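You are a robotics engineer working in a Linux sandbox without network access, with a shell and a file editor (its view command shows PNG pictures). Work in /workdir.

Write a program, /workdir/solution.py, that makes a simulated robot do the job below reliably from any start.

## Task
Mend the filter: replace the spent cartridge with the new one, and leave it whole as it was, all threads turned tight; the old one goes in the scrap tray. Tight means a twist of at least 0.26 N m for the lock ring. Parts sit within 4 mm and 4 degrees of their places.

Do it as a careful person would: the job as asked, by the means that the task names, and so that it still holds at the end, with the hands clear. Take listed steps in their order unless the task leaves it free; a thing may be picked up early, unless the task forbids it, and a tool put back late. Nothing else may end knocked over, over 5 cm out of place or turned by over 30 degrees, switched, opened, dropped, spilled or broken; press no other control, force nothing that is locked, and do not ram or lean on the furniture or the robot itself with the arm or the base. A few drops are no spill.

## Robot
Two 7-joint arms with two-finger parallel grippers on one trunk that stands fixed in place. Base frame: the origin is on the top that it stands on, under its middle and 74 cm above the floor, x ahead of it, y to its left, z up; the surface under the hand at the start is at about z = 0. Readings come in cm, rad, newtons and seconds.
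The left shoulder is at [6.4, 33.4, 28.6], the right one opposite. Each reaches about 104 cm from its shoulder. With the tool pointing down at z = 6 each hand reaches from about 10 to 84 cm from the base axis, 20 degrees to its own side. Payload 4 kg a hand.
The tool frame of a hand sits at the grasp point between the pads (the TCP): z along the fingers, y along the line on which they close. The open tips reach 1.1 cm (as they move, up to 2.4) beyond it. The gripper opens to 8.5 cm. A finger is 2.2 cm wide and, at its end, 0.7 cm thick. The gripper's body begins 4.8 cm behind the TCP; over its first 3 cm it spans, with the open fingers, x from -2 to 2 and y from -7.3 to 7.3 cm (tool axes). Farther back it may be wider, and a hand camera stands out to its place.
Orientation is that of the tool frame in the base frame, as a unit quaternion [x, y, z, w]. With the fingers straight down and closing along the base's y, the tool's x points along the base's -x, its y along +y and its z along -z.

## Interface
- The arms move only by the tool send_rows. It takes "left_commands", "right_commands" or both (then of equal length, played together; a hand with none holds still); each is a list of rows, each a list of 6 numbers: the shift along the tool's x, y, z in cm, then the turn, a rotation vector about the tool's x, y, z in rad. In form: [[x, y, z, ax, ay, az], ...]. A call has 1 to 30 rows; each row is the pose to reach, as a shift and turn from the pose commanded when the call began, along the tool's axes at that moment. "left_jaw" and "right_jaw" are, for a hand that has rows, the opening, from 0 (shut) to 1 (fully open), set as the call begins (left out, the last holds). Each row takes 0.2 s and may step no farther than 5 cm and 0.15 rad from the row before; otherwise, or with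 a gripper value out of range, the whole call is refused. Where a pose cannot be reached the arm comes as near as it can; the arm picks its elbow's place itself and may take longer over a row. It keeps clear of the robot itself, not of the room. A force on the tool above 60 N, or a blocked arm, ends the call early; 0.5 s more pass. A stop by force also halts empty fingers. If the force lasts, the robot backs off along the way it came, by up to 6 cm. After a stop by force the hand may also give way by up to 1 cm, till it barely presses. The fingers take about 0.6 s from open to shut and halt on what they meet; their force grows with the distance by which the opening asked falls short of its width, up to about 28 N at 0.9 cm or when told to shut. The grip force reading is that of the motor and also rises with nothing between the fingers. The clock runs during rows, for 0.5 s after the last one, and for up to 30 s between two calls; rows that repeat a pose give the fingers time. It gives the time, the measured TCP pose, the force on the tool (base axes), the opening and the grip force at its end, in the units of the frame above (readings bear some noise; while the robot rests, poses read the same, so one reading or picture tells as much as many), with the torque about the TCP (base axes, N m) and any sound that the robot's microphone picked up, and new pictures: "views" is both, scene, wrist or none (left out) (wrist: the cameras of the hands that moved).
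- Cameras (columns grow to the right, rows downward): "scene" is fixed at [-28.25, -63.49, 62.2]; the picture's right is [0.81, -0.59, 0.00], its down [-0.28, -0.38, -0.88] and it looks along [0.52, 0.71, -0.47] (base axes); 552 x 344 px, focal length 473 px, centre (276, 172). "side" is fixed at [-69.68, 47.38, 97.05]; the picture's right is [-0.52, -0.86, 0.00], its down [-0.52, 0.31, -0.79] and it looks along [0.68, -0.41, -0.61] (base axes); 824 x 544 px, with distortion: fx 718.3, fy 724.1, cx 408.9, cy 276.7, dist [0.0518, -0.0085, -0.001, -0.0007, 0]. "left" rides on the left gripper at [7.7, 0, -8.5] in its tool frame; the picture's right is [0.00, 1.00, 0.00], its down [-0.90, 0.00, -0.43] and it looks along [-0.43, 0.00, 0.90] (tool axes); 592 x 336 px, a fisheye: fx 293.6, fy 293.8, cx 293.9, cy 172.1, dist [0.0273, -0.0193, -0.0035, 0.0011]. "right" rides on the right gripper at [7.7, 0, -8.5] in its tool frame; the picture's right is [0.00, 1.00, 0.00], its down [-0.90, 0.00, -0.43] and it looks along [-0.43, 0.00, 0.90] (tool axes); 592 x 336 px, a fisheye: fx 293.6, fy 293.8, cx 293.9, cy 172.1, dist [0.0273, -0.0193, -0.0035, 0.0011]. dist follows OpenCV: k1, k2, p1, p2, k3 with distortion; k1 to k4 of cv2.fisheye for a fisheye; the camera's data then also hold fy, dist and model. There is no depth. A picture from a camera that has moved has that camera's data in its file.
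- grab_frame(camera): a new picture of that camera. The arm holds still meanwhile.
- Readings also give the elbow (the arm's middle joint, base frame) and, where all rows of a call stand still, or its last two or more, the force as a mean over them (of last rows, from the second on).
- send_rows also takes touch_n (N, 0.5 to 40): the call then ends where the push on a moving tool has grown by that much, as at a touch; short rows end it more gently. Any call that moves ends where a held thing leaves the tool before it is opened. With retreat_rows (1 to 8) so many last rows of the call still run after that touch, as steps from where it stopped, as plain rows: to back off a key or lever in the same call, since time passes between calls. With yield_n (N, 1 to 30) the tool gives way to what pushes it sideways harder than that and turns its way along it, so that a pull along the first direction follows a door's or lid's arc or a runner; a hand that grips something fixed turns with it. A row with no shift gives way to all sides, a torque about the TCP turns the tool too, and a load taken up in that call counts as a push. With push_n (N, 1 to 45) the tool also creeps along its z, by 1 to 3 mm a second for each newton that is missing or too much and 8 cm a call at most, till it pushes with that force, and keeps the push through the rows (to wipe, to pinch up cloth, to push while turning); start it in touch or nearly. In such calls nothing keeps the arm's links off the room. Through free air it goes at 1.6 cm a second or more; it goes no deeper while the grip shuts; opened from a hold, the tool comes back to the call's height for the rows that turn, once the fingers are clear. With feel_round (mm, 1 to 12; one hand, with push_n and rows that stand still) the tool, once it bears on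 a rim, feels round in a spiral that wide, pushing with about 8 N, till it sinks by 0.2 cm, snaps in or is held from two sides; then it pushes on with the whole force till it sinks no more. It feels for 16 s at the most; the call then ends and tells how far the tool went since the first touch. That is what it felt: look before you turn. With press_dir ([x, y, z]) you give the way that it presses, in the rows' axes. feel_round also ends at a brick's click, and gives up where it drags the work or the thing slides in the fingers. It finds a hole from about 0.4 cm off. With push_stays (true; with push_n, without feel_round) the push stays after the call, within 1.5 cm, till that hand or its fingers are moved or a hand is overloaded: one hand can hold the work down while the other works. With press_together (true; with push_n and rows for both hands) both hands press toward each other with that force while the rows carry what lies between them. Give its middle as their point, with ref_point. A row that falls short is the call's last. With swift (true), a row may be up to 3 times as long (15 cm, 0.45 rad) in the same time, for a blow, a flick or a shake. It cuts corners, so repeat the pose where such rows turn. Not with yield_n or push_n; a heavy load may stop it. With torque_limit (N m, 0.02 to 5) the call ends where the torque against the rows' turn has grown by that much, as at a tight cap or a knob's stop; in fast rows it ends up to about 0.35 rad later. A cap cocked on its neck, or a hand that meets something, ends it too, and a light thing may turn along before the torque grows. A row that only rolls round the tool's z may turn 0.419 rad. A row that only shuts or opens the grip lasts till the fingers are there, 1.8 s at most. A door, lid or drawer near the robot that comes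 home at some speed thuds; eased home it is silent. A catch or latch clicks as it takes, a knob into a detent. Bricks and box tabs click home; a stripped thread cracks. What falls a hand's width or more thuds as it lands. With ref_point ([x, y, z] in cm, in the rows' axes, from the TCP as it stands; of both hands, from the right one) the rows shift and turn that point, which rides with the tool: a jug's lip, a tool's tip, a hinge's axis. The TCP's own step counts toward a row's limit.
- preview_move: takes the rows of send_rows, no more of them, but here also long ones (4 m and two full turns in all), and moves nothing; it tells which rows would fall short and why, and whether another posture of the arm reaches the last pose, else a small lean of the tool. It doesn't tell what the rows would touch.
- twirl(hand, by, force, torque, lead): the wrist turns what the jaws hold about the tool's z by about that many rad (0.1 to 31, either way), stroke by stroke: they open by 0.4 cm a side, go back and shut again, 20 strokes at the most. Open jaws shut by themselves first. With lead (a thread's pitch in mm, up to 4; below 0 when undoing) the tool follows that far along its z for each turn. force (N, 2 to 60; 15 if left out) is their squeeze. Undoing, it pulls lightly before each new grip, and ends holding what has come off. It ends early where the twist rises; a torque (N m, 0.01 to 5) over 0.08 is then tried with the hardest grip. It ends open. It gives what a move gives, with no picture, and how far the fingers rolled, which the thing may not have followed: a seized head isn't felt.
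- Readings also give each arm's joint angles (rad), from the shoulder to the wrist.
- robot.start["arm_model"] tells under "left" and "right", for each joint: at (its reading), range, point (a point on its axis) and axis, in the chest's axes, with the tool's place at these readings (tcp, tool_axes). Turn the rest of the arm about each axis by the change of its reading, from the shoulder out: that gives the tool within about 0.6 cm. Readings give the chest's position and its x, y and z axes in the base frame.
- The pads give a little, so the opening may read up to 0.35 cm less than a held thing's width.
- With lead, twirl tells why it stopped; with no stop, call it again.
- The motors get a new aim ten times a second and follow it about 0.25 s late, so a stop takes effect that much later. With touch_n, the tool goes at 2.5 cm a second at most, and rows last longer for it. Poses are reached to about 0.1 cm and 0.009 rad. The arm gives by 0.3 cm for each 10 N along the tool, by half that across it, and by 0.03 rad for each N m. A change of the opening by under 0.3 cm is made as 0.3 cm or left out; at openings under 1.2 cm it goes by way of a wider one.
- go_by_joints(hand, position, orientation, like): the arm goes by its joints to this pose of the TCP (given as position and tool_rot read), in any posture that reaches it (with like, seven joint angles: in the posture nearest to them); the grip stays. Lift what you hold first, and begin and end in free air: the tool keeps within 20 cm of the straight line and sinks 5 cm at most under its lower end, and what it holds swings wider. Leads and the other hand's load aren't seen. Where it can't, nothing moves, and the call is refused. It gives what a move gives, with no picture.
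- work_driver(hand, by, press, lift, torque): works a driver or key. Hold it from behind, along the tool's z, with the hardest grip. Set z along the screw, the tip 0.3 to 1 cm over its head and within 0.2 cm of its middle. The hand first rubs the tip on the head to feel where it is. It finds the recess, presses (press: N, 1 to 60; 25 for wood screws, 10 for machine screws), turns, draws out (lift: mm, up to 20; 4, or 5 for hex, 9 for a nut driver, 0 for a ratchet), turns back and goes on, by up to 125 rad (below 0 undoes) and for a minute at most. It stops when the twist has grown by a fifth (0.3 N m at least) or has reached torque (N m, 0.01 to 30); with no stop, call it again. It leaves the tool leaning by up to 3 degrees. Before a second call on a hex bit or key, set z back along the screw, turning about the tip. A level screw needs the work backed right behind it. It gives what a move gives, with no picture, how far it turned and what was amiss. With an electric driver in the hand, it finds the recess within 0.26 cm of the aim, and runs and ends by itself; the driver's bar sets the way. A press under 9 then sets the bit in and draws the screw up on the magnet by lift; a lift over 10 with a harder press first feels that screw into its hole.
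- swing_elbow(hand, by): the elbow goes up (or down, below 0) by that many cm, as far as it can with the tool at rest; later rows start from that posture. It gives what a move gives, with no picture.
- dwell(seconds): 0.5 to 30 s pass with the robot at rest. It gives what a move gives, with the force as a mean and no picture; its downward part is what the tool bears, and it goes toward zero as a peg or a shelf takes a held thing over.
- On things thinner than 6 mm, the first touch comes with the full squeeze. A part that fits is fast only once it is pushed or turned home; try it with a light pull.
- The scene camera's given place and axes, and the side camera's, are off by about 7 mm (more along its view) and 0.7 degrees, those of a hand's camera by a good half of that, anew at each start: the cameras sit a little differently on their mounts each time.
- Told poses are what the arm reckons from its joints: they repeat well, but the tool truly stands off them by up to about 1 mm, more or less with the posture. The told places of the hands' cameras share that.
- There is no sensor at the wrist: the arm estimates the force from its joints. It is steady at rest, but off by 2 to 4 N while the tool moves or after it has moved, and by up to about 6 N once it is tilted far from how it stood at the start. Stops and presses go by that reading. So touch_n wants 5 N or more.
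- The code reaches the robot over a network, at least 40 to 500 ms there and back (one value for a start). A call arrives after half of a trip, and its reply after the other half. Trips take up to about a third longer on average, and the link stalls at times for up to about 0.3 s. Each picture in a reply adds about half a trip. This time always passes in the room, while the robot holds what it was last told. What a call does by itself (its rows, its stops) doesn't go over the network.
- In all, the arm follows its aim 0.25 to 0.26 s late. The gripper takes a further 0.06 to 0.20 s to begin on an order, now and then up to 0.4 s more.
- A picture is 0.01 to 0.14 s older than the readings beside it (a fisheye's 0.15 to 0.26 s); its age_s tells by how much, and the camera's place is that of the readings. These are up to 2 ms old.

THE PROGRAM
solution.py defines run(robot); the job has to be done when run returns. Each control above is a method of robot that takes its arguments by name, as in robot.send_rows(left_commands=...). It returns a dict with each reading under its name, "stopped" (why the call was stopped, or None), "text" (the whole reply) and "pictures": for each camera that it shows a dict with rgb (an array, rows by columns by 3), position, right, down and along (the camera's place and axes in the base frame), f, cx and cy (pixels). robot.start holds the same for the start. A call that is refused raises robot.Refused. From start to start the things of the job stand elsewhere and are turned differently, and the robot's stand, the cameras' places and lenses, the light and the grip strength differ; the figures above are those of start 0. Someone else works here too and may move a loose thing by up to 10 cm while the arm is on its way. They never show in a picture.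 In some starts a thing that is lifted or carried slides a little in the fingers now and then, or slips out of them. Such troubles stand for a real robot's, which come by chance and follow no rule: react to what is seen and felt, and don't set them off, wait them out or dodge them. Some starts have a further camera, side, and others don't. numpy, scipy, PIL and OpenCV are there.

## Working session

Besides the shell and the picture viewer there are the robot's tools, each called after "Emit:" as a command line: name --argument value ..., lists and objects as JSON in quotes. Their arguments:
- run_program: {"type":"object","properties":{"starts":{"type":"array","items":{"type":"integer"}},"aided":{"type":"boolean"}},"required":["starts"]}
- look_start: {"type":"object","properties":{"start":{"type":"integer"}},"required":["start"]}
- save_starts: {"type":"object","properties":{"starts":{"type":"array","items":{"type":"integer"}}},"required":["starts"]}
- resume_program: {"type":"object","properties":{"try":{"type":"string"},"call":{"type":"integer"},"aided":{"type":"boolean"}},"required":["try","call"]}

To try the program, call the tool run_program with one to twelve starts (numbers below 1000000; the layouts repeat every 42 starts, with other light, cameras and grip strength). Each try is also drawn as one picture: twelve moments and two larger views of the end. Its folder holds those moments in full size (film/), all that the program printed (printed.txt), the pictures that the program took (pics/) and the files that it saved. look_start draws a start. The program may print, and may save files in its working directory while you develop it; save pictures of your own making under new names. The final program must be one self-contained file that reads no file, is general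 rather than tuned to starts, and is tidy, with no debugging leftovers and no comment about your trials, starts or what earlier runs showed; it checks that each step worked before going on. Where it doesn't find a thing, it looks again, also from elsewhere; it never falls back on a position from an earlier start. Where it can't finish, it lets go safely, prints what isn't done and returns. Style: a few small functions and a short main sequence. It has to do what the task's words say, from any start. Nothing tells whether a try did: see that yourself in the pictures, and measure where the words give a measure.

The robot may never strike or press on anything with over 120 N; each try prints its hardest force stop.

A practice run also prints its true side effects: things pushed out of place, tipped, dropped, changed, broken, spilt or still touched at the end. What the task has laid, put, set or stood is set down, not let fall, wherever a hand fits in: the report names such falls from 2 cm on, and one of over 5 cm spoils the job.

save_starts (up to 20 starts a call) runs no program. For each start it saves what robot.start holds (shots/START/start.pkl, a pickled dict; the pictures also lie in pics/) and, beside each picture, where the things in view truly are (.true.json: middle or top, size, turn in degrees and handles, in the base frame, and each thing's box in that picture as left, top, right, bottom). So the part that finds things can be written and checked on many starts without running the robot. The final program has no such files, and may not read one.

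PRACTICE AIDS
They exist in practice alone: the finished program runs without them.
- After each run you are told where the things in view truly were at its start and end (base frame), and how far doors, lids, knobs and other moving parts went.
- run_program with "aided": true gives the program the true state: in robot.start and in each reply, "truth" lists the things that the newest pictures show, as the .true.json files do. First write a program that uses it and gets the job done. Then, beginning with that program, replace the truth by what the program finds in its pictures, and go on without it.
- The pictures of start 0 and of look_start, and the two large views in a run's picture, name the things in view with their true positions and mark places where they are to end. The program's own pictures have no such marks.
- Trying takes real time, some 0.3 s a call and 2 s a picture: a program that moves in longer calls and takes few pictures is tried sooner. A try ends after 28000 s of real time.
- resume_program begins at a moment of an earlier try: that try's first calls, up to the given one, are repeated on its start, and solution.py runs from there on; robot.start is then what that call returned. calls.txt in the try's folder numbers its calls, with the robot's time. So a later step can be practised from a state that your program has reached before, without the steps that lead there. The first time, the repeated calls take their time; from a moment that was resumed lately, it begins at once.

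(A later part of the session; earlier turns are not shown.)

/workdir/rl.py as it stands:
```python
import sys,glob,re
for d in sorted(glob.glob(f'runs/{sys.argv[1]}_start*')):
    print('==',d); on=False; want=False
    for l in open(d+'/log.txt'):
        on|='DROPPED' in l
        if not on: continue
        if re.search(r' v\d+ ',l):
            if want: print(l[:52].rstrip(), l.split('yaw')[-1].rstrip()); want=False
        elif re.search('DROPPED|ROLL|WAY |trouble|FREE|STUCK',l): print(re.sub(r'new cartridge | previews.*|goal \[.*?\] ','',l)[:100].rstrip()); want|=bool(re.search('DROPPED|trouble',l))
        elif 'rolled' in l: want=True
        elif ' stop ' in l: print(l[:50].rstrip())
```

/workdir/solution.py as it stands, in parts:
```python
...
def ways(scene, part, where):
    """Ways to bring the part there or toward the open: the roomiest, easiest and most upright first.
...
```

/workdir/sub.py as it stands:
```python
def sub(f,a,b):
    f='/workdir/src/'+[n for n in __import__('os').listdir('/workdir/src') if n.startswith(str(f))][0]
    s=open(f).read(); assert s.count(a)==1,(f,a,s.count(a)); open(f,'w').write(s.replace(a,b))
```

```bash
cd /workdir && cat src/5_*.py src/6_job.py
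```

```text
# ---------------------------------------------------------------- knowing where things are

class Scene:
    """The two hands, and what their pictures have told of the things."""

    def __init__(self, robot):
        readings = dict(robot.start)
        self.right, self.left = self.hands = [Hand(robot, name, readings) for name in ('right', 'left')]
        self.busy, self.plan, self.tray, self.undone = self.right, None, None, False
        self.poses, self.first_turns, self.snags = {}, {}, []
        self.winds = itertools.cycle((-70, 20, 100))

    def other(self, hand):
        return self.left if hand is self.right else self.right

    def take(self, hand, position, yaw, lean=UPRIGHT):
        """Brings one hand over the table and the other out of its way."""
        self.other(hand).park()
        self.busy = hand
        hand.swing(position, yaw, lean)

    def views_of(self, place, hands=None):
        """Pictures of a place, first from above it and then from all round."""
        hands = hands or [self.busy, self.other(self.busy)]
        spots = [place[:3]] * 2 + [place[:3] + heading(angle) * 15 for angle in (135, -135, -45, 45, 180, 0)]
        for spot, hand in itertools.product(spots, hands):
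            bearing = hand.bearing(spot)
            above = at(hand.shoulder + heading(bearing) * np.clip(from_place(hand.shoulder, spot), 30, 52), HIGH)
            try:
                self.take(hand, above, bearing + hand.side * (next(self.winds) + 180))
            except Trouble:
                continue
            yield hand.look()

    def calibrate(self, hand):
        """Looks over this hand's half of the table, and sets its camera right on the outline of the lid."""
        self.take(hand, np.array([AHEAD[0], hand.side * 17, 42]), 0, (0, 0.44, 0))
        overview = hand.look()
        for view in itertools.chain([overview], self.views_of(at(AHEAD, 0), [hand])):
            lid = recognise(view, LID, AHEAD, 25, LID.seat)
            if lid is None:
                continue
            self.take(hand, at(lid, HIGH), hand.side * 10)
            views = [hand.look()]
            for z, yaw in ((25, 10), (25, 100), (25, 190), (HIGH, 190)):
                hand.go(at(lid, z), hand.side * yaw)
                views.append(hand.look())
            found, share = fit(views, LID, np.r_[at(lid, LID.seat), np.zeros(8)],
                               (2, 2, 0, 0, 0, 0.4, 0.4, 0.8, 0.01, 0.01, 0.01), (1.5, 1, 0.5, 0.25, 0.15))
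            if share > 0.7:
                hand.mount = found[5:]
                overview.set_mount(hand.mount)
                self.note(LID, np.r_[found[:5], 0])
                return overview
        raise Trouble('the filter was not found')

    def survey(self):
        overviews = [self.calibrate(hand) for hand in self.hands]
        self.find_tray(overviews)
        self.seek(NEW, overviews)
        self.plan = Plan(overviews, self.hands, self.poses)

    def note(self, part, pose):
        """A seated part also tells where the filter is, and how that part is to be turned in the end."""
        self.poses[part] = pose
        if abs(pose[2] - part.seat) < 0.3 and not part.lying:
            self.poses[BODY] = np.r_[pose[:2], np.zeros(4)]
            self.first_turns.setdefault(NEW if part is SPENT else part, pose[5])

    def find_tray(self, views=()):
        near = self.poses[BODY] if self.tray is None else self.tray
        for view in itertools.chain(views, self.views_of(near)):
            tray = locate_tray(view, near)
            if tray is not None:
                self.tray = tray
                return
        raise Trouble('the scrap tray was not found')

    def regions(self, part):
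        """Where a part may be (place, radius, height), the likeliest first."""
        body = self.poses[BODY]
        if part not in self.poses:
            return [(body, 36, 0)] if part is NEW else [(body, 12, part.seat)]
        last = self.poses[part]
        if part is BODY:
            return [(last, 20, 0)]
        heights = (part.seat, part.seat + 1.5, INNER_FLOOR if part.radius < 5 else BODY.edge)
        in_filter = [(body, 6, z) for z in heights if from_place(body, last) < BODY.radius + part.radius + 3]
        if part.lying:
            return [(last, 24, 0)] + in_filter[:1]
        return [(last, 12, last[2])] + in_filter + [(last, 24, 0), (last, 24, 1.5)]

    def seek(self, part, views=()):
        """Looks for a part in these views, and then from elsewhere. Gives it as it is found: upright or lying."""
        body = self.poses[BODY]
        forms = [part, TOPPLED[part]] if part in TOPPLED and part in self.poses else [part]
        for view in itertools.chain(views, self.views_of(self.poses.get(part, body))):
            for form, region in ((form, region) for form in forms for region in self.regions(form)):
                pose = recognise(view, form, *region)
                if pose is not None and (pose[2] > form.seat - 0.6 or from_place(body, pose) > BODY.radius):
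                    self.note(form, pose)
                    return form
        raise Trouble(f'the {part.name} was not found')

    def see(self, hand, part, close=False):
        """Takes the part's pose anew from where the hand stands. From close by, the fingers hide its turn."""
        before = self.poses[part]
        pose = locate(hand.look(), part, before, 3, before[2])
        if pose is None:
            raise Trouble(f'the {part.name} is not where it was')
        if close or np.isnan(pose[5]):
            pose[5] = before[5]
        self.note(part, pose)
        return pose

    def goals(self, part, where):
        """The places for the part's underside, and how much is to spare round each."""
        if where == ASIDE:
            return self.plan.spots(part)
        seat = at(self.poses[BODY], TRAVEL - 5 if part.lying else part.seat + THREAD_LENGTH * (part is RING))
        return np.array([self.tray if where == TRAY else seat]), np.array([np.inf])

    def lies(self, part, where):
        """Whether the part was last seen to lie properly there."""
        pose = self.poses[part]
        if where == ASIDE:
            return pose[2] < 0.3 and self.plan.distance(pose[None, :3], part)[0] > part.radius - 1
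        if where == TRAY:
            return pose[2] < 1 and from_place(self.tray, pose) < (2.5 if part.lying else 4)
        seat = self.goals(part, FILTER)[0][0]
        return from_place(seat, pose) < 0.35 and abs(pose[2] - seat[2]) < 0.5 and tilt(pose).magnitude() < 0.05


# ---------------------------------------------------------------- choosing hand, grip and place

def grips(part, turn, where):
    """Yaws at which the fingers can take the part, each with the width, the skew and the drawback of that grip."""
    if part.lying:
        return [(turn + k, part.width, 0, 0) for k in range(-720, 361, 360 if where == FILTER else 180)]
    if part in (NEW, SPENT):
        by_faces = [(turn + k + skew, part.width, skew, abs(skew) / 10)
                    for k in range(-540, 361, 180) for skew in range(-45, 46, 15)]
        return by_faces + [(turn + k, TAB_LENGTH, 0, 1) for k in range(-450, 271, 180)]
    return [(yaw, part.width, 0, 0) for yaw in range(-255, 256, 30)]


def leans(part, pose):
    """The hand may lean away from what stands near, unless it has a thread to undo."""
    if part is RING and pose[2] > 5:
        return [UPRIGHT]
    angles = (0, 0.2, -0.2, 0.4, -0.4)
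    return [(roll, pitch, 0) for roll in (angles if part.lying else [0]) for pitch in angles]


def grip_pose(way, pose):
    """Where the TCP goes, and how the hand leans, to take a part that lies so."""
    lean = about_vertical(-way.yaw).apply(tilt(pose).as_rotvec()) + way.lean
    return pose[:3] + tilt(pose).apply(UP) * grip_height(way.part, way.lean) + way.offset, lean


def entry_pose(way, pose):
    """The pose (position, yaw, lean) from which the hand comes down to a part that lies so."""
    point, lean = grip_pose(way, pose)
    near = point + backward(way.yaw, lean) * 12
    return np.r_[at(near, max(near[2], TRAVEL)), way.yaw, lean]


def worth(room):
    """What so much room round the hand is worth: little beyond 3 cm, and a lack of it weighs heavily."""
    return np.minimum(room, 3) + 3 * np.minimum(room - 0.5, 0)


def effort(scene, hand, pose, yaw):
    """What it costs to come at a part with this yaw: the arm's strain, and more where it has snagged before."""
    return hand.strain(pose, yaw) + 7 * sum(snag.hand is hand and abs(snag.yaw - yaw) < 20 for snag in scene.snags)


def carrying_ways(scene, part, where):
    """Ways to take the part and set it down there, each with its merit."""
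    pose, (goals, spare) = scene.poses[part], scene.goals(part, where)
    marks = part.spokes.count if part.spokes and where == FILTER else 0
    turn = wrap(scene.first_turns.get(part, 0) - pose[5], 360 / marks) if marks else 0
    changes = np.array([change for change in range(-180, 181, 30) if change % part.period == 0])
    room_at_goals = functools.cache(lambda *hold: np.minimum(scene.plan.room(part, goals, *hold), spare))
    for hand, grip, lean in itertools.product(scene.hands, grips(part, pose[5], where), leans(part, pose)):
        yaw, width, skew, drawback = grip
        drawback += effort(scene, hand, pose, yaw) + (part is RING and hand is scene.left)
        if drawback > 15 or not len(goals):
            continue
        opening, ends = width + PLAY + abs(skew) / 25, yaw - skew + turn + changes
        merit = worth(np.array([room_at_goals(round(end) % 360, lean, width + PLAY) for end in ends]))
        merit += worth(scene.plan.room(part, pose[None, :3], yaw, lean, opening)) - hand.strain(goals, ends[:, None])
        merit -= from_place(pose, goals) / 30 + abs(changes)[:, None] / 200 + abs(yaw) / 1000
        end, goal = np.unravel_index(np.argmax(merit), merit.shape)
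        yield merit.max() - drawback, Way(part, hand, yaw, lean, width, opening, goals[goal], ends[end])


def rolling_ways(scene, part):
    """Ways to roll a toppled cartridge toward the open under the shut fingertips, each with its merit."""
    pose, angles = scene.poses[part], (0, 0.3, -0.3, 0.6, -0.6)
    sides = np.array([heading(pose[5] + side) for side in (90, -90)])
    out = sides[np.argmax(scene.plan.distance(pose[:3] + sides * 3, part))]
    for yaw, *lean in itertools.product(range(-255, 256, 30), angles, angles, [0]):
        tip = tool_rotation(yaw, lean).apply(SHUT_TIP)
        offset = UP * (part.edge - 0.6 - grip_height(part, lean)) - out * 0.8 - tip[np.argmin(tip[:, 2])]
        room = scene.plan.room(part, pose[:3] + offset + [out * 0, out * 4], yaw, lean, 0).min()
        for hand in scene.hands if room > -0.5 else ():
            merit = worth(room) - effort(scene, hand, pose, yaw) - 2 * len(scene.snags)
            yield merit, Way(part, hand, yaw, tuple(lean), 0, 0, pose[:3] + out * 4, yaw, offset)


def ways(scene, part, where):
    """Ways to bring the part there or toward the open: the roomiest, easiest and most upright first.
    A toppled cartridge goes straight to the filter only by a good grip."""
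    found, least = list(carrying_ways(scene, part, where)), -4 if part.lying and where == FILTER else -60
    if part.lying and where != FILTER:
        found += rolling_ways(scene, part)
    rated = [(merit - 12 * np.linalg.norm(way.lean), way) for merit, way in found]
    return [way for merit, way in sorted(rated, key=lambda entry: -entry[0]) if merit > least]


def choose(scene, part, where):
    """The best way that the arm can go, or None. Its hand is left above the filter."""
    for rank, way in enumerate(ways(scene, part, where)):
        hand, home = way.hand, at(scene.poses[BODY], HIGH)
        yaw = way.end_yaw if where == FILTER else way.yaw
        yaw -= hand.side * (hand.wind(home, yaw) - np.clip(hand.wind(home, yaw), -150, 150))
        point, lean = grip_pose(way, scene.poses[part])
        above = entry_pose(way, scene.poses[part])
        down = [np.r_[point + backward(way.yaw, lean) * gap, way.yaw, lean] for gap in (7, 0, 7)]
        path = [np.r_[home, yaw, UPRIGHT], above, *down, above]
        if way.width:
            end = way.goal + UP * part.grip
            path += [np.r_[place, way.end_yaw, way.lean]
                     for place in (at(end, TRAVEL), end, end + backward(way.end_yaw, way.lean) * 10)]
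        if rank == 0 or hand.reaches(path):
            scene.take(hand, home, yaw)
            if hand.reaches(path):
                return way
            hand.park()
    return None


def prepare(scene, part, where):
    """The next move of the part, with its goal seen anew. It goes by way of a free spot on the table
    if no hand can bring it there at once, or if it may lie askew after a fall."""
    askew = (part.lying or part is RING) and where == FILTER and not scene.lies(part, ASIDE)
    way = (not askew and choose(scene, part, where)) or choose(scene, part, ASIDE)
    if way is None:
        raise Trouble(f'no hand can take the {part.name}')
    if way.goal[2] == 0:
        return way
    if where == TRAY:
        scene.find_tray([way.hand.look()])
    elif part in (LID, SIEVE) and scene.poses[part][2] > 5:
        scene.seek(part, [way.hand.look()])
    else:
        scene.seek(SIEVE if part is LID else BODY, [way.hand.look()])
    goal = scene.goals(part, where)[0][0]
    if scene.busy is not way.hand or from_place(way.goal, goal) > 1.5:
        raise Trouble(f'the place for the {part.name} has moved')
    return way._replace(goal=goal)


# ---------------------------------------------------------------- moving a part

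def reach_for(scene, way):
    """Comes down over the part, looking again on the way, until the fingers stand round its grip."""
    part, hand, planned = way.part, way.hand, scene.poses[way.part]
    above = entry_pose(way, planned)
    hand.go(above[:3], way.yaw, above[4:], jaw=OPEN)
    for gap in (7, 0) if part.lying else (7, 3.2, 0):
        pose = scene.see(hand, part, close=gap == 0) if gap or way.width else scene.poses[part]
        turned = part.spokes and abs(wrap(pose[5] - planned[5], 360 / part.spokes.count)) > 6
        if from_place(planned, pose) > (2.5 if part.lying else 1.5) or turned:
            raise Trouble(f'the {part.name} has moved')
        point, lean = grip_pose(way, pose)
        point += backward(way.yaw, lean) * gap
        stop = hand.move(point, way.yaw, lean, jaw=OPEN if gap == 7 else way.opening,
                         step=2 if gap else 0.5, touch_n=12 if gap else 8)
        if np.linalg.norm(hand.position - point) > (2.2 if part.lying else 0.6):
            scene.snags.append(way)
            raise Trouble(stop or f'the {part.name} is out of reach')


def roll_out(scene, way):
    """Rolls a toppled cartridge toward the open and looks at it. Gives it as it lies there."""
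    reach_for(scene, way)
    scene.snags.append(way)
    start, out = way.hand.position, way.goal - scene.poses[way.part][:3]
    for shift in (-UP * 0.5, out - UP * 1.1, out + UP * 6):
        way.hand.go(start + shift, way.yaw, way.lean, step=0.4, touch_n=30)
    way.hand.grip(OPEN)
    return scene.seek(way.part)


def holds(way):
    return abs(way.hand.width - way.width) < 0.35


def check_hold(way):
    if not holds(way):
        raise Trouble(f'the {way.part.name} is not in the fingers')


def grasp(way):
    way.hand.grip(0)
    check_hold(way)


def clearing(part, place):
    """How far a part has to rise from this place to be free of what is round it."""
    return 9.0 if part.edge > 5 and place[2] > 5 else 3.0


def pick(scene, way):
    """Takes the part, undoes its thread if it sits on one, and lifts it clear."""
    reach_for(scene, way)
    grasp(way)
    hand, pose = way.hand, scene.poses[way.part]
    if way.part is RING and from_place(scene.poses[BODY], pose) < 1 and abs(pose[2] - RING.seat) < 1:
        unscrew(scene, way)
    out = UP if pose[2] > 5 else backward(hand.yaw, hand.lean)
    hand.go(hand.position + out * clearing(way.part, pose), None, hand.lean, step=0.5, touch_n=12)


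def hang(way):
    """The way from the held part's underside to the TCP; the part may have slid down in the fingers."""
    usual = UP * grip_height(way.part, way.lean)
    expected = way.hand.position - usual
    pose, share = fit([way.hand.look()], way.part, np.r_[expected, 0, 0], (0.1, 0.1, 0.6, 0, 0))
    seen = share > 0.4 and from_place(expected, pose) < 0.25 and not way.part.lying
    return usual + UP * (expected[2] - pose[2]) * (seen and abs(expected[2] - pose[2]) > 0.25)


def is_upturned(way):
    """Whether the ring in the fingers shows its hollow side."""
    pose = np.r_[way.hand.position - hang(way), 0, 0]
    return np.median(unevenness(way.hand.look(), RING, pose)) > 0.22


def lower(way, end):
    """Lowers the held part till it touches, and on after a touch far above. Tells whether the TCP came to this end."""
    part, hand, attitude = way.part, way.hand, (way.end_yaw, way.lean)
    slack = 2.5 if part.lying else 0.5 if part is RING and way.goal[2] > 5 else 1.2
    stop = hand.move(end + UP * clearing(part, way.goal), *attitude, step=2, touch_n=12)
    for _ in range(0 if stop else 3):
        check_hold(way)
        stop = hand.move(end - UP * 1.2, *attitude, step=0.4, touch_n=7, yield_n=4)
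        if hand.position[2] < end[2] + 2.8:
            break
    check_hold(way)
    return stop and abs(hand.position[2] - end[2]) < slack


def set_down(scene, way):
    """Carries the held part over its goal and lowers it; tells whether it came down on it."""
    way.hand.back_off(TRAVEL)
    check_hold(way)
    way.hand.go(at(way.goal, TRAVEL), way.end_yaw, way.lean)
    end = way.goal + hang(way)
    arrived = lower(way, end)
    scene.poses[way.part] = np.r_[way.goal + way.hand.position - end, 0, 0, 0]
    return arrived


def take_over(scene, way):
    """Shuts the fingers on the part that the other hand holds, and draws that hand away."""
    grasp(way)
    scene.busy, holder = way.hand, scene.other(way.hand)
    holder.grip(OPEN)
    holder.move(holder.position + backward(holder.yaw, holder.lean) * 10, None, holder.lean)
    return way


def turn_upright(scene, way):
    """Turns the toppled new cartridge upright in the air, where the other hand takes it by its tab."""
    holder, taker = way.hand, scene.other(way.hand)
    holder.back_off(HIGH)
    check_hold(way)
    holder.go(AHEAD, holder.side * 180)
    holder.go(at((AHEAD[0], holder.side * -10), HIGH), holder.side * 250, (0, way.lean[1] - np.pi / 2, 0))
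    place = holder.position - UP * CARTRIDGE_MIDDLE
    for yaw in (100, 190, 10):
        taker.swing(place + UP * 22, taker.side * yaw)
        pose = recognise(taker.look(), NEW, place, 3, place[2])
        if pose is None:
            continue
        scene.note(NEW, pose)
        for onward in (way for way in ways(scene, NEW, FILTER) if way.hand is taker):
            reach_for(scene, onward)
            return take_over(scene, onward)
    raise Trouble('the other hand cannot take the new cartridge')


def turn_over(scene, way):
    """Holds the upturned ring out to the side, where the other hand takes it from its top."""
    holder, taker = way.hand, scene.other(way.hand)
    holder.back_off(HIGH)
    holder.go(AHEAD, holder.side * 180)
    holder.go(MEETING, holder.side * 270, (0, way.lean[1] - np.pi / 2, 0))
    check_hold(way)
    out, lean = heading(taker.side * 90), (holder.side * np.pi / 2, 0, 0)
    point = holder.position + out * (grip_height(RING, way.lean) + RING.grip - RING.edge)
    taker.go(point + out * 8, 0, lean)
    taker.go(point, 0, lean, step=0.5, touch_n=12)
    return take_over(scene, way._replace(hand=taker, yaw=0, lean=UPRIGHT, end_yaw=0))


def put_back(scene, way, source):
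    """After a failed move: sets the part down where it came from, or notes where it was lost."""
    scene.other(way.hand).let_go()
    scene.other(way.hand).park()
    if not holds(way):
        scene.poses[way.part] = np.r_[way.hand.position[:2], np.zeros(4)]
        return
    if way.goal[2] == 0:
        scene.plan.block(way.goal, 2)
    way.hand.move(at(way.hand.position, max(way.hand.position[2], TRAVEL)), None, way.hand.lean)
    set_down(scene, way._replace(goal=source, end_yaw=way.yaw))


def carry(scene, way):
    """Picks the part, brings it to its goal, lets go and looks at it. Gives the part as it lies there."""
    pick(scene, way)
    source = scene.poses[way.part][:3]
    try:
        if way.part.lying and way.goal[2] > 5:
            way = turn_upright(scene, way)
        elif way.part is RING and way.goal[2] > 5 and is_upturned(way):
            way = turn_over(scene, way)
        scene.other(way.hand).park()
        if not set_down(scene, way):
            raise Trouble(f'the {way.part.name} did not come down in its place')
    except Trouble:
        put_back(scene, way, source)
        raise
    scene.poses[way.part][:3] = way.goal
    way.hand.grip(way.width + PLAY)
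    way.hand.back_off(way.hand.position[2] + 7)
    way.hand.grip(OPEN)
    scene.see(way.hand, way.part)
    return way.part


def transfer(scene, part, where):
    """Moves a part until it is seen to lie where it should. What fell into the filter is set in anew."""
    form, scene.snags = part if part in scene.poses else scene.seek(part), []
    for _ in range(12):
        try:
            if where == FILTER or not scene.lies(form, where):
                way = prepare(scene, form, where)
                form = carry(scene, way) if way.width else roll_out(scene, way)
            if scene.lies(form, where):
                return
        except Trouble as trouble:
            print(f'Looking again: {trouble}')
            scene.busy.let_go()
            form = scene.seek(part)
    if not scene.lies(form, where):
        raise Trouble(f'the {part.name} could not be put {where}')


# ---------------------------------------------------------------- the thread

def twirl(hand, sense, ending, **options):
    """Runs the ring along its thread until the robot tells of this ending."""
    for _ in range(3):
        stop = hand.call('twirl', hand=hand.name, by=20 * sense, force=30, lead=THREAD_PITCH_MM * sense, **options)
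        if stop and ending in stop:
            return
    raise Trouble(stop or 'the ring turns without end')


def unscrew(scene, way):
    """Undoes the ring. If it has dropped back onto the thread's start, it comes free only after a turn inward."""
    if scene.undone:
        way.hand.call('twirl', hand=way.hand.name, by=1.0, force=30, lead=THREAD_PITCH_MM)
    twirl(way.hand, -1, 'come off')
    scene.undone = True
    grasp(way)


def brace(hand, body, azimuth):
    """Holds the filter down with the shut fingertips on its rim."""
    out, yaw, lean = heading(azimuth), azimuth - 90, (-0.44, 0, 0)
    tip = at(body, BODY.edge) + out * (BODY.radius - 0.2) + backward(yaw, lean) * 2.4
    hand.swing(tip + out * 14 + UP * 18, 0)
    for away, above in ((12, 14), (1.5, 4), (0, 1.5)):
        hand.go(tip + out * away + UP * above, yaw, lean, jaw=0)
    if not hand.move(tip - UP * 1.5, yaw, lean, step=0.3, touch_n=6):
        raise Trouble('the rim of the filter was not felt')
    hand.send([[0] * 6] * 8, push_n=35, push_stays=True, press_dir=hand.rotation.inv().apply(-UP).tolist())


def unbrace(hand):
    hand.move(hand.position + UP * 4, None, hand.lean)
    hand.park()
    hand.grip(OPEN)


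def stroke(way):
    """Grips the ring, turns on by 30 degrees in short steps and goes back open. Gives the mean twist."""
    hand, home, idle = way.hand, way.hand.position, way.hand.read('torque')[2]
    grasp(way)
    twists = []
    for _ in range(9):
        hand.send([[0, 0, 0, 0, 0, 0.0195 * (i + 1)] for i in range(3)])
        twists.append(hand.read('torque')[2] - idle)
    hand.grip(way.opening)
    hand.go(home, way.yaw)
    return np.mean(twists)


def screw_home(scene, way):
    """Runs the ring down, then turns it on while the other hand holds the filter. Gives the twist that it bore."""
    scene.take(way.hand, at(scene.poses[BODY], HIGH), way.yaw)
    reach_for(scene, way)
    grasp(way)
    twirl(way.hand, 1, 'rose', torque=0.15)
    way.hand.let_go()
    scene.poses[RING][2] = RING.seat
    scene.take(way.hand, at(scene.poses[BODY], HIGH), way.yaw)
    reach_for(scene, way)
    brace(scene.other(way.hand), scene.poses[BODY], way.yaw)
    twists = [stroke(way)]
    while len(twists) < 3 and twists[-1] < 2.5 * TIGHT_NM:
        twists.append(stroke(way))
    return np.mean(twists[-2:])


def tighten(scene):
    """Screws the ring home until its twist is well over what is asked."""
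    way = Way(RING, scene.right, 50, UPRIGHT, RING.width, RING.width + PLAY, None, None)
    for _ in range(3):
        try:
            twist = screw_home(scene, way)
        except Trouble as trouble:
            print(f'Trying again: {trouble}')
            twist = 0
        way.hand.grip(way.opening)
        unbrace(scene.left)
        way.hand.let_go()
        if twist > 1.3 * TIGHT_NM:
            print(f'The lock ring is tight: it bore {twist:.2f} N m.')
            return
        scene.seek(RING)
        if not scene.lies(RING, FILTER):
            transfer(scene, RING, FILTER)
    raise Trouble('the ring did not get tight')


# ---------------------------------------------------------------- the job

STEPS = [('find the things', Scene.survey),
         ('lay the lid aside', transfer, LID, ASIDE),
         ('lay the sieve aside', transfer, SIEVE, ASIDE),
         ('undo the lock ring', transfer, RING, ASIDE),
         ('put the spent cartridge in the tray', transfer, SPENT, TRAY),
         ('put the new cartridge in', transfer, NEW, FILTER),
         ('put the lock ring on', transfer, RING, FILTER),
         ('turn the lock ring tight', tighten),
         ('put the sieve back', transfer, SIEVE, FILTER),
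         ('put the lid back', transfer, LID, FILTER)]


def run(robot):
    scene = Scene(robot)
    for done, (_, step, *arguments) in enumerate(STEPS):
        try:
            step(scene, *arguments)
        except Trouble as trouble:
            print(f'Stopped: {trouble}. Not done:', '; '.join(what for what, *_ in STEPS[done:]))
            break
    else:
        print('The filter is mended.')
    for hand in (scene.busy, scene.other(scene.busy)):
        with contextlib.suppress(Trouble):
            hand.let_go()
            hand.park()
```

```bash
cd /workdir && python rl.py 078 2>&1 | cut -c1-220 | head -150
```

```text
== runs/078_start1
  90.4 DROPPED at f -90 [16.6  -7.23  0.  ] [12.51 -7.33 20.83]
 103.8   v016 new-lying [11.8  -7.23  0.  ] tilt 0 t  -172.0
 103.8 NOWAY in the filter 0
 108.4 ROLL aside left yaw 45 45 pitch 0.3,-0.3 w 0 room 0.8
 146.5 WAY in the filter left yaw 192.0 192.0 pitch 0 w 4.15 room 2.6
 146.5 FREE after 1
 193.5 DROPPED at p -80 [ 1.55 -8.76  0.  ] [ 1.53 -8.78 16.99]
 200.7   v022 new-lying [24.75 -5.76  0.  ] tilt 0 t  135.0
 200.7 NOWAY in the filter 0
 209.4 WAY aside left yaw 140.0 140.0 pitch -0.4,0 w 4.15 room -0.1
 224.8   stop send_rows left [24.44 -5.75  3.8 ] w
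 246.6   stop send_rows left [ 22.03 -11.02   3.86
 279.0 WAY in the filter left yaw -40.0 -10.0 pitch 0.2,0.2 w 4.15 room 0.9
 279.0 FREE after 1
== runs/078_start10
 156.4 DROPPED at f -80 [23.37 -7.12  0.  ] [18.37 -8.02 19.04]
 173.0   v024 new-lying [15.37 -8.52  0.  ] tilt 0 t  -170.0
 214.1 WAY in the filter left yaw 192.0 192.0 pitch -0.2,0 w 4.15 room 0.7
 214.1 FREE after 0
 262.1   stop send_rows left [18.08 -6.64 19.57] w
 263.6 DROPPED at f -110 [18.06 -6.66  0.  ] [18.08 -6.67 19.67]
 272.4   v028 new [13.   -5.58  0.  ] tilt 0 turn 15  -21.0
 276.0 WAY in the filter left yaw 67.0 90.0 pitch 0,-0.2 w 3.0 room -0.0
 276.0 FREE after 0
== runs/078_start11
  93.2 DROPPED at f -70 [19.96 -6.65  0.  ] [15.26 -8.34 19.  ]
 104.8   v016 new-lying [17.36 -7.65  0.  ] tilt 0 t  -6.0
 120.6 ROLL aside right yaw -135 -135 pitch -0.6,0 w 0 room 2.1
 135.4   stop send_rows right [16.79 -8.39  6.57]
 186.9 ROLL aside left yaw 45 45 pitch 0,-0.6 w 0 room 0.6
 201.6   stop send_rows left [16.9  -6.31  6.79] w
 223.9 WAY aside left yaw 4.0 4.0 pitch 0.4,-0.2 w 4.15 room -1.8
 236.8   stop send_rows left [15.35 -9.32  9.59] w
 236.8   trouble stopped in row 2 (left hand): the force on the tool changed
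 252.3   v024 new-lying [16.36 -6.45  0.  ] tilt 0 t  -90.0
 281.4 WAY aside left yaw 184.0 184.0 pitch -0.4,0.2 w 4.15 room -1.9
 295.3   stop send_rows left [15.55 -8.7   7.54] w
 295.3   trouble stopped in row 7 (left hand): the force on the tool changed
 307.1   v027 new-lying [16.36 -6.65  0.  ] tilt 0 t  -90.0
 307.1 STUCK
== runs/078_start18
  95.4 DROPPED at f -100 [14.76 -7.14  0.  ] [19.78 -7.95 19.02]
 112.1   v016 new-lying [18.76 -8.14  0.  ] tilt 0 t  -120.0
 112.1 NOWAY in the filter 0
 140.4 ROLL aside left yaw 45 45 pitch 0.3,-0.3 w 0 room 0.8
 184.4 WAY in the filter left yaw -24.0 -24.0 pitch 0 w 4.15 room 2.2
 184.4 FREE after 1
 242.0   stop send_rows left [18.32 -7.18 19.55] w
 243.4 DROPPED at f -80 [18.34 -7.14  0.  ] [18.33 -7.21 19.58]
 251.8   v022 new-lying [24.94 -5.74  0.  ] tilt 0 t  -101.0
 263.5 WAY in the filter right yaw -8.0 -8.0 pitch 0.4,0.2 w 4.15 room 1.0
 263.5 FREE after 0
== runs/078_start2
  91.0 DROPPED at f -120 [16.35 -5.85  0.  ] [20.64 -8.4  19.01]
 108.2   v016 new-lying [18.35 -7.05  0.  ] tilt 0 t  -32.0
 140.2 ROLL aside left yaw 45 45 pitch 0,-0.6 w 0 room 1.3
 155.3   stop send_rows left [18.96 -6.81  6.89] w
 213.3 WAY aside left yaw 140.0 140.0 pitch -0.4,-0.2 w 4.15 room -1.0
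 229.3   stop send_rows left [18.73 -7.93  5.08] w
 229.3   trouble stopped in row 13 (left hand): the force on the tool changed
 260.1   v022 new-lying [18.95 -7.05  0.  ] tilt 0 t  44.0
 276.2 WAY aside left yaw -40.0 -10.0 pitch 0.4,0.2 w 4.15 room -1.0
 292.3   stop send_rows left [18.87 -7.99  4.84] w
 315.4   stop send_rows left [ 15.9  -11.02   4.82
 329.1 WAY in the filter left yaw -8.0 -8.0 pitch 0 w 4.15 room 0.3
 329.1 FREE after 3
 359.2   stop send_rows left [ 15.44 -10.32  13.45
 391.3   stop send_rows left [ 15.63 -10.3   13.54
 420.6   stop send_rows left [ 15.37 -10.38  11.27
 440.6   stop send_rows left [26.69 -5.91 19.37] w
 442.3 DROPPED at f -60 [26.65 -5.85  0.  ] [26.72 -5.94 19.47]
 455.2   v034 new-lying [17.25 -8.85  0.  ] tilt 0 t  101.0
 492.5 WAY in the filter left yaw 192.0 192.0 pitch -0.2,0.2 w 4.15 room 0.7
 492.5 FREE after 0
== runs/078_start3
  94.2 DROPPED at p -70 [ 3.04 -8.36  0.  ] [-1.07 -9.93 20.24]
 105.8   v017 new-lying [ 0.04 -9.56  0.  ] tilt 0 t  -160.0
 112.6 ROLL aside left yaw 75 75 pitch 0.3,-0.3 w 0 room -0.5
 168.1 NOWAY aside 100
 186.2 NOWAY aside 100
 186.2   trouble no hand can take the new cartridge
 199.8   v020 new-lying [-1.16 -7.16  0.  ] tilt 0 t  97.0
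 210.1 NOWAY aside 100
 227.9 NOWAY aside 100
 227.9   trouble no hand can take the new cartridge
 243.4   v021 new-lying [-1.16 -7.16  0.  ] tilt 0 t  97.0
 257.4 NOWAY aside 100
 275.1 NOWAY aside 100
 275.1   trouble no hand can take the new cartridge
 294.6   v022 new-lying [-1.16 -7.16  0.  ] tilt 0 t  97.0
 294.6 STUCK
```

```bash
cd /workdir && cat src/3_plan.py src/4_hand.py; cat xs.py; cat mk.sh
```

```text
# ---------------------------------------------------------------- room on the table

CELL, LAYERS, LEAFLET_SLOPE = 0.5, (0, 5, 12), 0.35
TABLE = level((15, 0), 42, CELL, 0)


def clearance(bare):
    """How far each cell of the table lies within a large bare area."""
    labels, _ = ndimage.label(ndimage.binary_closing(bare, np.ones((2, 2))))
    large = (np.bincount(labels.ravel()) * CELL ** 2 > 300)[labels] & (labels > 0)
    return (ndimage.distance_transform_edt(large) - ndimage.distance_transform_edt(~large)) * CELL


def hand_shape(opening):
    """Points on the outside of a hand in its tool frame: fingertips, knuckles, camera and wrist."""
    half = [(x, opening / 2 + 0.7, 1.5) for x in (1.1, -1.1)]
    half += [(x, y, -4.5) for x in (2, -2) for y in (0, opening / 2 + 3)]
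    half += [(0, 7.3, -6.5), (9.8, 0, -6.5), (8.5, 2.5, -6.5)]
    half += [(x, y, z) for x, y in ((4.6, 4.6), (0, 7.3), (-4.6, 4.6), (-6.3, 0)) for z in (-8.5, -16)]
    return np.array(sorted({(x, y * side, z) for x, y, z in half for side in (1, -1)}))


class Plan:
    """The table from above: how far it is to the nearest thing that reaches up to each of three heights.
    The parts count by their known poses, all else by where two pictures show no table. The leaflet leans back."""

    def __init__(self, views, hands, poses):
        self.poses = poses
        bare = np.where(TABLE[..., 1] < 0, *(is_wood(view.sample(TABLE)) for view in views))
        bare |= from_place(poses[NEW], TABLE) < NEW.radius + 3
        layers = [clearance(bare)]
        bare |= from_place(poses[BODY], TABLE) < BODY.radius + 3
        for z in LAYERS[1:]:
            behind = np.array([view.sample(TABLE + UP * z) for view in views])
            bare |= (is_wood(behind) | is_red(behind)).any(0)
            layers.append(clearance(bare | np.roll(bare, round(z * LEAFLET_SLOPE / CELL), 0)))
        self.free = np.array(layers)
        self.block((0, 0), 7.0)
        for hand in hands:
            self.block(hand.shoulder, 9.5)

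    def block(self, xy, radius):
        self.free = np.minimum(self.free, from_place(xy, TABLE) - radius)

    def distance(self, points, but):
        """How far it is from each point to the nearest thing at its height, other than this part."""
        x, y, z = np.moveaxis(points - TABLE[0, 0], -1, 0)
        gaps = [np.where(z < pose[2] + part.edge + 0.7, from_place(pose, points) - part.radius, np.inf)
                for part, pose in self.poses.items() if part.name != but.name]
        cells = [np.digitize(z, LAYERS[1:]), x / CELL, y / CELL]
        return np.min(gaps + [ndimage.map_coordinates(self.free, cells, order=1, cval=-9)], 0)

    def spots(self, part):
        """Where the part could be laid, and how much is to spare round it."""
        points = TABLE[::2, ::2].reshape(-1, 3)
        spare = self.distance(points, part) - max(part.radius, 4.5)
        return points[spare > 0.5], spare[spare > 0.5]

    def room(self, part, places, yaw, lean, opening):
        """How far the hand stays from other things when it holds the part at these places."""
        shape = tool_rotation(yaw, lean).apply(hand_shape(opening)) + UP * grip_height(part, lean)
        return np.where(places[:, 2] > 5, np.inf, self.distance(places[:, None] + shape, part).min(1))


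# ---------------------------------------------------------------- one arm

class Hand:
    """One arm, moved in the base frame. Both hands share the newest readings."""

    def __init__(self, robot, name, readings):
        self.robot, self.name, self.readings = robot, name, readings
        self.side = 1 if name == 'left' else -1
        self.shoulder = np.add(readings['chest position'], readings['arm_model'][name]['point'][1])
        self.mount, self.wood = np.zeros(6), None

    def read(self, what):
        return np.array(self.readings[self.name + '_' + what], float)

    @property
    def position(self):
        return self.read('position')

    @property
    def rotation(self):
        return Rot.from_quat(self.read('tool_rot'))

    @property
    def width(self):
        return float(self.read('width'))

    @property
    def lean(self):
        return about_vertical(-self.yaw).apply(lean_of(-self.rotation.apply(UP)))

    @property
    def yaw(self):
        """The turn about the vertical, counted on past a half turn as the wrist joint has it."""
        x = (Rot.from_rotvec(-lean_of(-self.rotation.apply(UP))) * self.rotation).apply([-1, 0, 0])
        rough = self.bearing(self.position) + self.side * (180 - np.degrees(self.read('joint angles')[6]))
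        return rough + wrap(np.degrees(np.arctan2(x[1], x[0])) - rough)

    def bearing(self, points):
        return np.degrees(np.arctan2(points[..., 1] - self.shoulder[1], points[..., 0] - self.shoulder[0]))

    def wind(self, points, yaw):
        """How far the wrist joint is wound from the middle of its range at these poses."""
        return self.side * (yaw - self.bearing(points)) - 180

    def strain(self, points, yaw):
        """Zero where the arm works with ease; it grows toward the ends of its reach and of the wrist's turn."""
        stretch = np.maximum(np.abs(from_place(self.shoulder, points) - 44.5) - 18.5, 0)
        wind = np.abs(self.wind(points, yaw))
        return stretch + np.maximum(wind - 140, 0) / 15 + 99 * (wind > 165)

    def call(self, method, **options):
        try:
            self.readings.update(getattr(self.robot, method)(**options))
        except self.robot.Refused as refusal:
            raise Trouble(f'{method} was refused: {refusal}') from None
        return self.readings['stopped']

    def look(self):
        self.call('grab_frame', camera=self.name)
        view = View(self.readings['pictures'][self.name], self.mount, self.wood)
        self.wood = view.wood
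        return view

    def send(self, rows, jaw=None, **options):
        options[self.name + '_commands'] = np.array(rows, float).tolist()
        if jaw is not None:
            options[self.name + '_jaw'] = min(jaw / OPEN, 1.0)
        return self.call('send_rows', **options)

    def rows_to(self, poses):
        back = self.rotation.inv()
        return np.array([np.r_[back.apply(p[:3] - self.position), (back * tool_rotation(p[3], p[4:])).as_rotvec()]
                         for p in poses])

    def line_to(self, end, step, turn_step, start=None):
        """Poses (position, yaw, lean) in steps along a straight way."""
        start = np.r_[self.position, self.yaw, self.lean] if start is None else start
        way = end - start
        turn = np.radians(abs(way[3])) + np.linalg.norm(way[4:])
        count = int(max(np.linalg.norm(way[:3]) / step, turn / turn_step)) + 1
        return [start + way * (i + 1) / count for i in range(count)]

    def reaches(self, poses):
        """Whether the arm could go through these poses from where it stands."""
        path = [None]
        for pose in poses:
            path += self.line_to(pose, 99, 2.0, path[-1])
        try:
            reply = self.robot.preview_move(**{self.name + '_commands': self.rows_to(path[1:]).tolist()})
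        except self.robot.Refused:
            return False
        return reply['text'].startswith('every row is in reach')

    def move(self, position, yaw=None, lean=UPRIGHT, step=3.0, **options):
        """Goes straight to a pose; gives the reason if it was stopped on the way."""
        poses = self.line_to(np.r_[position, self.yaw if yaw is None else yaw, lean], step, 0.13)
        for first in range(0, len(poses), 22):
            stretch = poses[first:first + 22]
            stop = self.send(self.rows_to(stretch + stretch[-1:] * 2), **options)
            if stop or np.linalg.norm(self.position - stretch[-1][:3]) > 1.5:
                return stop or 'the pose is out of reach'
        return None

    def go(self, *pose, **options):
        stop = self.move(*pose, **options)
        if stop:
            raise Trouble(stop)

    def grip(self, width):
        self.send([[0] * 6] * 3, width)

    def back_off(self, z):
        """Draws back to this height or at least clear of the things: a short way along the fingers, and then up.
        Where the arm cannot, it rights the hand and makes toward its own side."""
        if np.linalg.norm(self.lean) > 0.05 and z > self.position[2] + 0.5:
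            self.move(self.position + backward(self.yaw, self.lean) * min(z - self.position[2] + 2, 7), None, self.lean)
        for way, lean in ((UP, self.lean), (UP, UPRIGHT), (UP + heading(self.side * 90) / 3, UPRIGHT)):
            rise = z - self.position[2]
            stop = rise > 0.5 and self.move(self.position + way * rise, None, lean)
            if not stop or self.position[2] > min(z - 3, CLEAR):
                return
        raise Trouble(stop)

    def let_go(self):
        """Lowers what the fingers may hold till it rests, opens them and draws back."""
        if self.width > 0.5 and self.read('finger_force') > 10:
            self.move(at(self.position, 2), None, self.lean, step=0.5, touch_n=7)
        if self.width < OPEN - 0.5:
            self.grip(self.width + PLAY)
            self.back_off(max(TRAVEL, self.position[2] + 5))
            self.grip(OPEN)
        self.back_off(TRAVEL)

    def swing(self, position, yaw, lean=UPRIGHT):
        """Goes to a pose high above the table, with the elbow put back over the arm's line."""
        self.back_off(HIGH)
        like = [-self.side * np.radians(self.bearing(position)), 0.2, 0, 1.6, 0, 1.3,
                -np.radians(self.wind(position, yaw))]
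        stop = self.call('go_by_joints', hand=self.name, position=position.tolist(),
                         orientation=tool_rotation(yaw, lean).as_quat().tolist(), like=list(map(float, like)))
        if stop:
            raise Trouble(stop)

    def park(self):
        aside = np.array([34.0, self.side * 48, 44])
        if np.linalg.norm(self.position - aside) > 3:
            self.swing(aside, self.side * 100)

# practice harness: drops the new cartridge beside an obstacle, then lets the program bring it into the open
_mv = Hand.move
def _mv2(self, *a, **o):
    s = _mv(self, *a, **o)
    if sys._getframe(1).f_code.co_name == 'roll_out': _log('    rolled to', self.position, 'F', self.read('contact_force'))
    return s
Hand.move = _mv2
SPOTS = {1: [('f', -90), ('p', -80)], 2: [('f', -120), ('f', -60)], 3: [('p', -70), ('f', -100)], 4: [('f', -80), ('f', -110)],
         5: [('f', -70), ('p', -100)], 6: [('f', -100), ('f', -80)]}
def trial(scene, kind, az):
    form = scene.seek(NEW) if _D.get('did') else NEW
    _D['did'] = 1
    centre, r = {'f': (scene.poses[BODY], 7.4), 'p': ((0, 0), 6.0), 'b': (scene.right.shoulder, 7.5)}[kind]
    spot = at(centre, 0) + heading(az) * (r + 2.9)
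    for _ in range(3):
        try:
            way = next(w for w in ways(scene, form, ASIDE) if w.width in (1.0, 4.15) and w.hand is scene.left)
            scene.take(way.hand, at(scene.poses[BODY], HIGH), float(np.clip(way.yaw, -10, 250)))
            pick(scene, way); h = way.hand; h.back_off(TRAVEL); check_hold(way); break
        except Trouble:
            scene.busy.let_go(); form = scene.seek(NEW)
    yaw = (az + 90) % 180
    h.go(at(spot, TRAVEL), yaw)
    if form.lying: h.move(at(spot, 17), yaw, touch_n=10)
    else: h.move(at(spot, 19) - heading(yaw) * 5, yaw, (0, -0.95, 0), touch_n=10)
    h.grip(h.width + 1.5); _log('DROPPED at', kind, az, spot, h.position)
    scene.poses[NEW] = np.r_[spot, 0, 0, 0]; h.let_go()
    form = scene.seek(NEW); scene.snags = []
    for k in range(4):
        try:
            if form.lying and scene.lies(form, ASIDE) and choose(scene, form, FILTER) or not form.lying and choose(scene, form, FILTER):
                _log('FREE after', k); return
            way = prepare(scene, form, ASIDE)
            form = carry(scene, way) if way.width else roll_out(scene, way)
        except Trouble as trouble:
            _log('  trouble', str(trouble)[:60]); scene.busy.let_go(); form = scene.seek(NEW)
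    _log('STUCK'); raise Trouble('stuck')
_run = run
def run(robot):
    key = int(re.findall(r'start(\d+)', os.getcwd())[-1])
    STEPS[1:] = [('trial', trial, *s) for s in SPOTS[(key - 1) % 6 + 1]]
    _run(robot)
#!/bin/bash
cd /workdir; cat src/[1-8]_*.py > core.py
if [ "$1" = final ]; then cp core.py solution.py; else cat core.py src/9_debug.py $1 > solution.py; fi
python -c "import ast;ast.parse(open('solution.py').read())"; rm -f log.txt
```

```bash
cd /workdir && python - <<'E'
from sub import sub
sub(6, "pose, angles = scene.poses[part], (0, 0.3, -0.3, 0.6, -0.6)", "pose, angles = scene.poses[part], (0, 0.3, -0.3)")
sub(6, "for hand in scene.hands if room > -0.5 else ():", "for hand in scene.hands if room > 0 else ():")
sub(6, "for rank, way in enumerate(ways(scene, part, where)):", "for rank, way in enumerate(ways(scene, part, where)[:50]):")
E
./mk.sh final; awk 'length>120{print FILENAME": "FNR": "length}' solution.py; grep -n -i "truth\|debug\|open(\|_log" solution.py; wc -l solution.py; python -m pyflakes solution.py 2>&1 | head; diff <(cat src_069/[1-6]_*.py) solution.py | head -220
```

```text
1161 solution.py
python3.13: No module named pyflakes
41c41
< Way = namedtuple('Way', 'part hand yaw lean width opening goal end_yaw')
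---
> Way = namedtuple('Way', 'part hand yaw lean width opening goal end_yaw offset', defaults=[0])
60a61
> SHUT_TIP = [(x, y, 2.4) for x in (1.1, -1.1) for y in (0.7, -0.7)]
370c371
< CELL, LAYERS = 0.5, (0, 5, 12)
---
> CELL, LAYERS, LEAFLET_SLOPE = 0.5, (0, 5, 12), 0.35
392c393
<     The parts count by their known poses, all else by where two pictures show no table."""
---
>     The parts count by their known poses, all else by where two pictures show no table. The leaflet leans back."""
396a398
>         bare |= from_place(poses[NEW], TABLE) < NEW.radius + 3
398,399c400
<         for part in (BODY, NEW):
<             bare |= from_place(poses[part], TABLE) < part.radius + 3
---
>         bare |= from_place(poses[BODY], TABLE) < BODY.radius + 3
403c404
<             layers.append(clearance(bare))
---
>             layers.append(clearance(bare | np.roll(bare, round(z * LEAFLET_SLOPE / CELL), 0)))
544,545c545,549
<         """Draws back along the fingers, or else straight up, to this height or at least clear of the things."""
<         for way in (backward(self.yaw, self.lean), UP):
---
>         """Draws back to this height or at least clear of the things: a short way along the fingers, and then up.
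>         Where the arm cannot, it rights the hand and makes toward its own side."""
>         if np.linalg.norm(self.lean) > 0.05 and z > self.position[2] + 0.5:
>             self.move(self.position + backward(self.yaw, self.lean) * min(z - self.position[2] + 2, 7), None, self.lean)
>         for way, lean in ((UP, self.lean), (UP, UPRIGHT), (UP + heading(self.side * 90) / 3, UPRIGHT)):
547c551
<             stop = rise > 0.5 and self.move(self.position + way * rise / max(way[2], 0.7), None, self.lean)
---
>             stop = rise > 0.5 and self.move(self.position + way * rise, None, lean)
664c668
<         heights = (part.seat, part.seat + 1.5, BODY.edge) + (INNER_FLOOR,) * (part.radius < 5)
---
>         heights = (part.seat, part.seat + 1.5, INNER_FLOOR if part.radius < 5 else BODY.edge)
735c739,746
<     return pose[:3] + tilt(pose).apply(UP) * grip_height(way.part, way.lean), lean
---
>     return pose[:3] + tilt(pose).apply(UP) * grip_height(way.part, way.lean) + way.offset, lean
> 
> 
> def entry_pose(way, pose):
>     """The pose (position, yaw, lean) from which the hand comes down to a part that lies so."""
>     point, lean = grip_pose(way, pose)
>     near = point + backward(way.yaw, lean) * 12
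>     return np.r_[at(near, max(near[2], TRAVEL)), way.yaw, lean]
743,744c754,760
< def ways(scene, part, where):
<     """Ways to bring the part there: the roomiest and easiest first, and those that have snagged last."""
---
> def effort(scene, hand, pose, yaw):
>     """What it costs to come at a part with this yaw: the arm's strain, and more where it has snagged before."""
>     return hand.strain(pose, yaw) + 7 * sum(snag.hand is hand and abs(snag.yaw - yaw) < 20 for snag in scene.snags)
> 
> 
> def carrying_ways(scene, part, where):
>     """Ways to take the part and set it down there, each with its merit."""
750d765
<     ranked = []
753,754c768
<         drawback += hand.strain(pose, yaw) + (part is RING and hand is scene.left)
<         drawback += 7 * sum(snag.hand is hand and abs(snag.yaw - yaw) < 20 for snag in scene.snags)
---
>         drawback += effort(scene, hand, pose, yaw) + (part is RING and hand is scene.left)
762,764c776,800
<         ranked.append((merit.max() - drawback - 12 * np.linalg.norm(lean),
<                        Way(part, hand, yaw, lean, width, opening, goals[goal], ends[end])))
<     return [way for merit, way in sorted(ranked, key=lambda entry: -entry[0]) if merit > -60]
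---
>         yield merit.max() - drawback, Way(part, hand, yaw, lean, width, opening, goals[goal], ends[end])
> 
> 
> def rolling_ways(scene, part):
>     """Ways to roll a toppled cartridge toward the open under the shut fingertips, each with its merit."""
>     pose, angles = scene.poses[part], (0, 0.3, -0.3)
>     sides = np.array([heading(pose[5] + side) for side in (90, -90)])
>     out = sides[np.argmax(scene.plan.distance(pose[:3] + sides * 3, part))]
>     for yaw, *lean in itertools.product(range(-255, 256, 30), angles, angles, [0]):
>         tip = tool_rotation(yaw, lean).apply(SHUT_TIP)
>         offset = UP * (part.edge - 0.6 - grip_height(part, lean)) - out * 0.8 - tip[np.argmin(tip[:, 2])]
>         room = scene.plan.room(part, pose[:3] + offset + [out * 0, out * 4], yaw, lean, 0).min()
>         for hand in scene.hands if room > 0 else ():
>             merit = worth(room) - effort(scene, hand, pose, yaw) - 2 * len(scene.snags)
>             yield merit, Way(part, hand, yaw, tuple(lean), 0, 0, pose[:3] + out * 4, yaw, offset)
> 
> 
> def ways(scene, part, where):
>     """Ways to bring the part there or toward the open: the roomiest, easiest and most upright first.
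>     A toppled cartridge goes straight to the filter only by a good grip."""
>     found, least = list(carrying_ways(scene, part, where)), -4 if part.lying and where == FILTER else -60
>     if part.lying and where != FILTER:
>         found += rolling_ways(scene, part)
>     rated = [(merit - 12 * np.linalg.norm(way.lean), way) for merit, way in found]
>     return [way for merit, way in sorted(rated, key=lambda entry: -entry[0]) if merit > least]
769c805
<     for rank, way in enumerate(ways(scene, part, where)):
---
>     for rank, way in enumerate(ways(scene, part, where)[:50]):
774,776c810,816
<         above = np.r_[point + backward(way.yaw, lean) * (TRAVEL - point[2]), way.yaw, lean]
<         path = [np.r_[home, yaw, UPRIGHT], above, np.r_[point, way.yaw, lean], above]
<         path += [np.r_[at(way.goal, z), way.end_yaw, way.lean] for z in (TRAVEL, way.goal[2] + part.grip)]
---
>         above = entry_pose(way, scene.poses[part])
>         down = [np.r_[point + backward(way.yaw, lean) * gap, way.yaw, lean] for gap in (7, 0, 7)]
>         path = [np.r_[home, yaw, UPRIGHT], above, *down, above]
>         if way.width:
>             end = way.goal + UP * part.grip
>             path += [np.r_[place, way.end_yaw, way.lean]
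>                      for place in (at(end, TRAVEL), end, end + backward(way.end_yaw, way.lean) * 10)]
811,812c851,852
<     point, lean = grip_pose(way, planned)
<     hand.go(point + backward(way.yaw, lean) * max(TRAVEL - point[2], 12), way.yaw, lean, jaw=OPEN)
---
>     above = entry_pose(way, planned)
>     hand.go(above[:3], way.yaw, above[4:], jaw=OPEN)
814c854
<         pose = scene.see(hand, part, close=gap == 0)
---
>         pose = scene.see(hand, part, close=gap == 0) if gap or way.width else scene.poses[part]
826a867,877
> def roll_out(scene, way):
>     """Rolls a toppled cartridge toward the open and looks at it. Gives it as it lies there."""
>     reach_for(scene, way)
>     scene.snags.append(way)
>     start, out = way.hand.position, way.goal - scene.poses[way.part][:3]
>     for shift in (-UP * 0.5, out - UP * 1.1, out + UP * 6):
>         way.hand.go(start + shift, way.yaw, way.lean, step=0.4, touch_n=30)
>     way.hand.grip(OPEN)
>     return scene.seek(way.part)
> 
> 
954c1005,1006
<     """Brings the picked part to its goal, lets go and looks at it. Gives the part as it lies there."""
---
>     """Picks the part, brings it to its goal, lets go and looks at it. Gives the part as it lies there."""
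>     pick(scene, way)
978c1030
<     for _ in range(8):
---
>     for _ in range(12):
982,983c1034
<                 pick(scene, way)
<                 form = carry(scene, way)
---
>                 form = carry(scene, way) if way.width else roll_out(scene, way)
```

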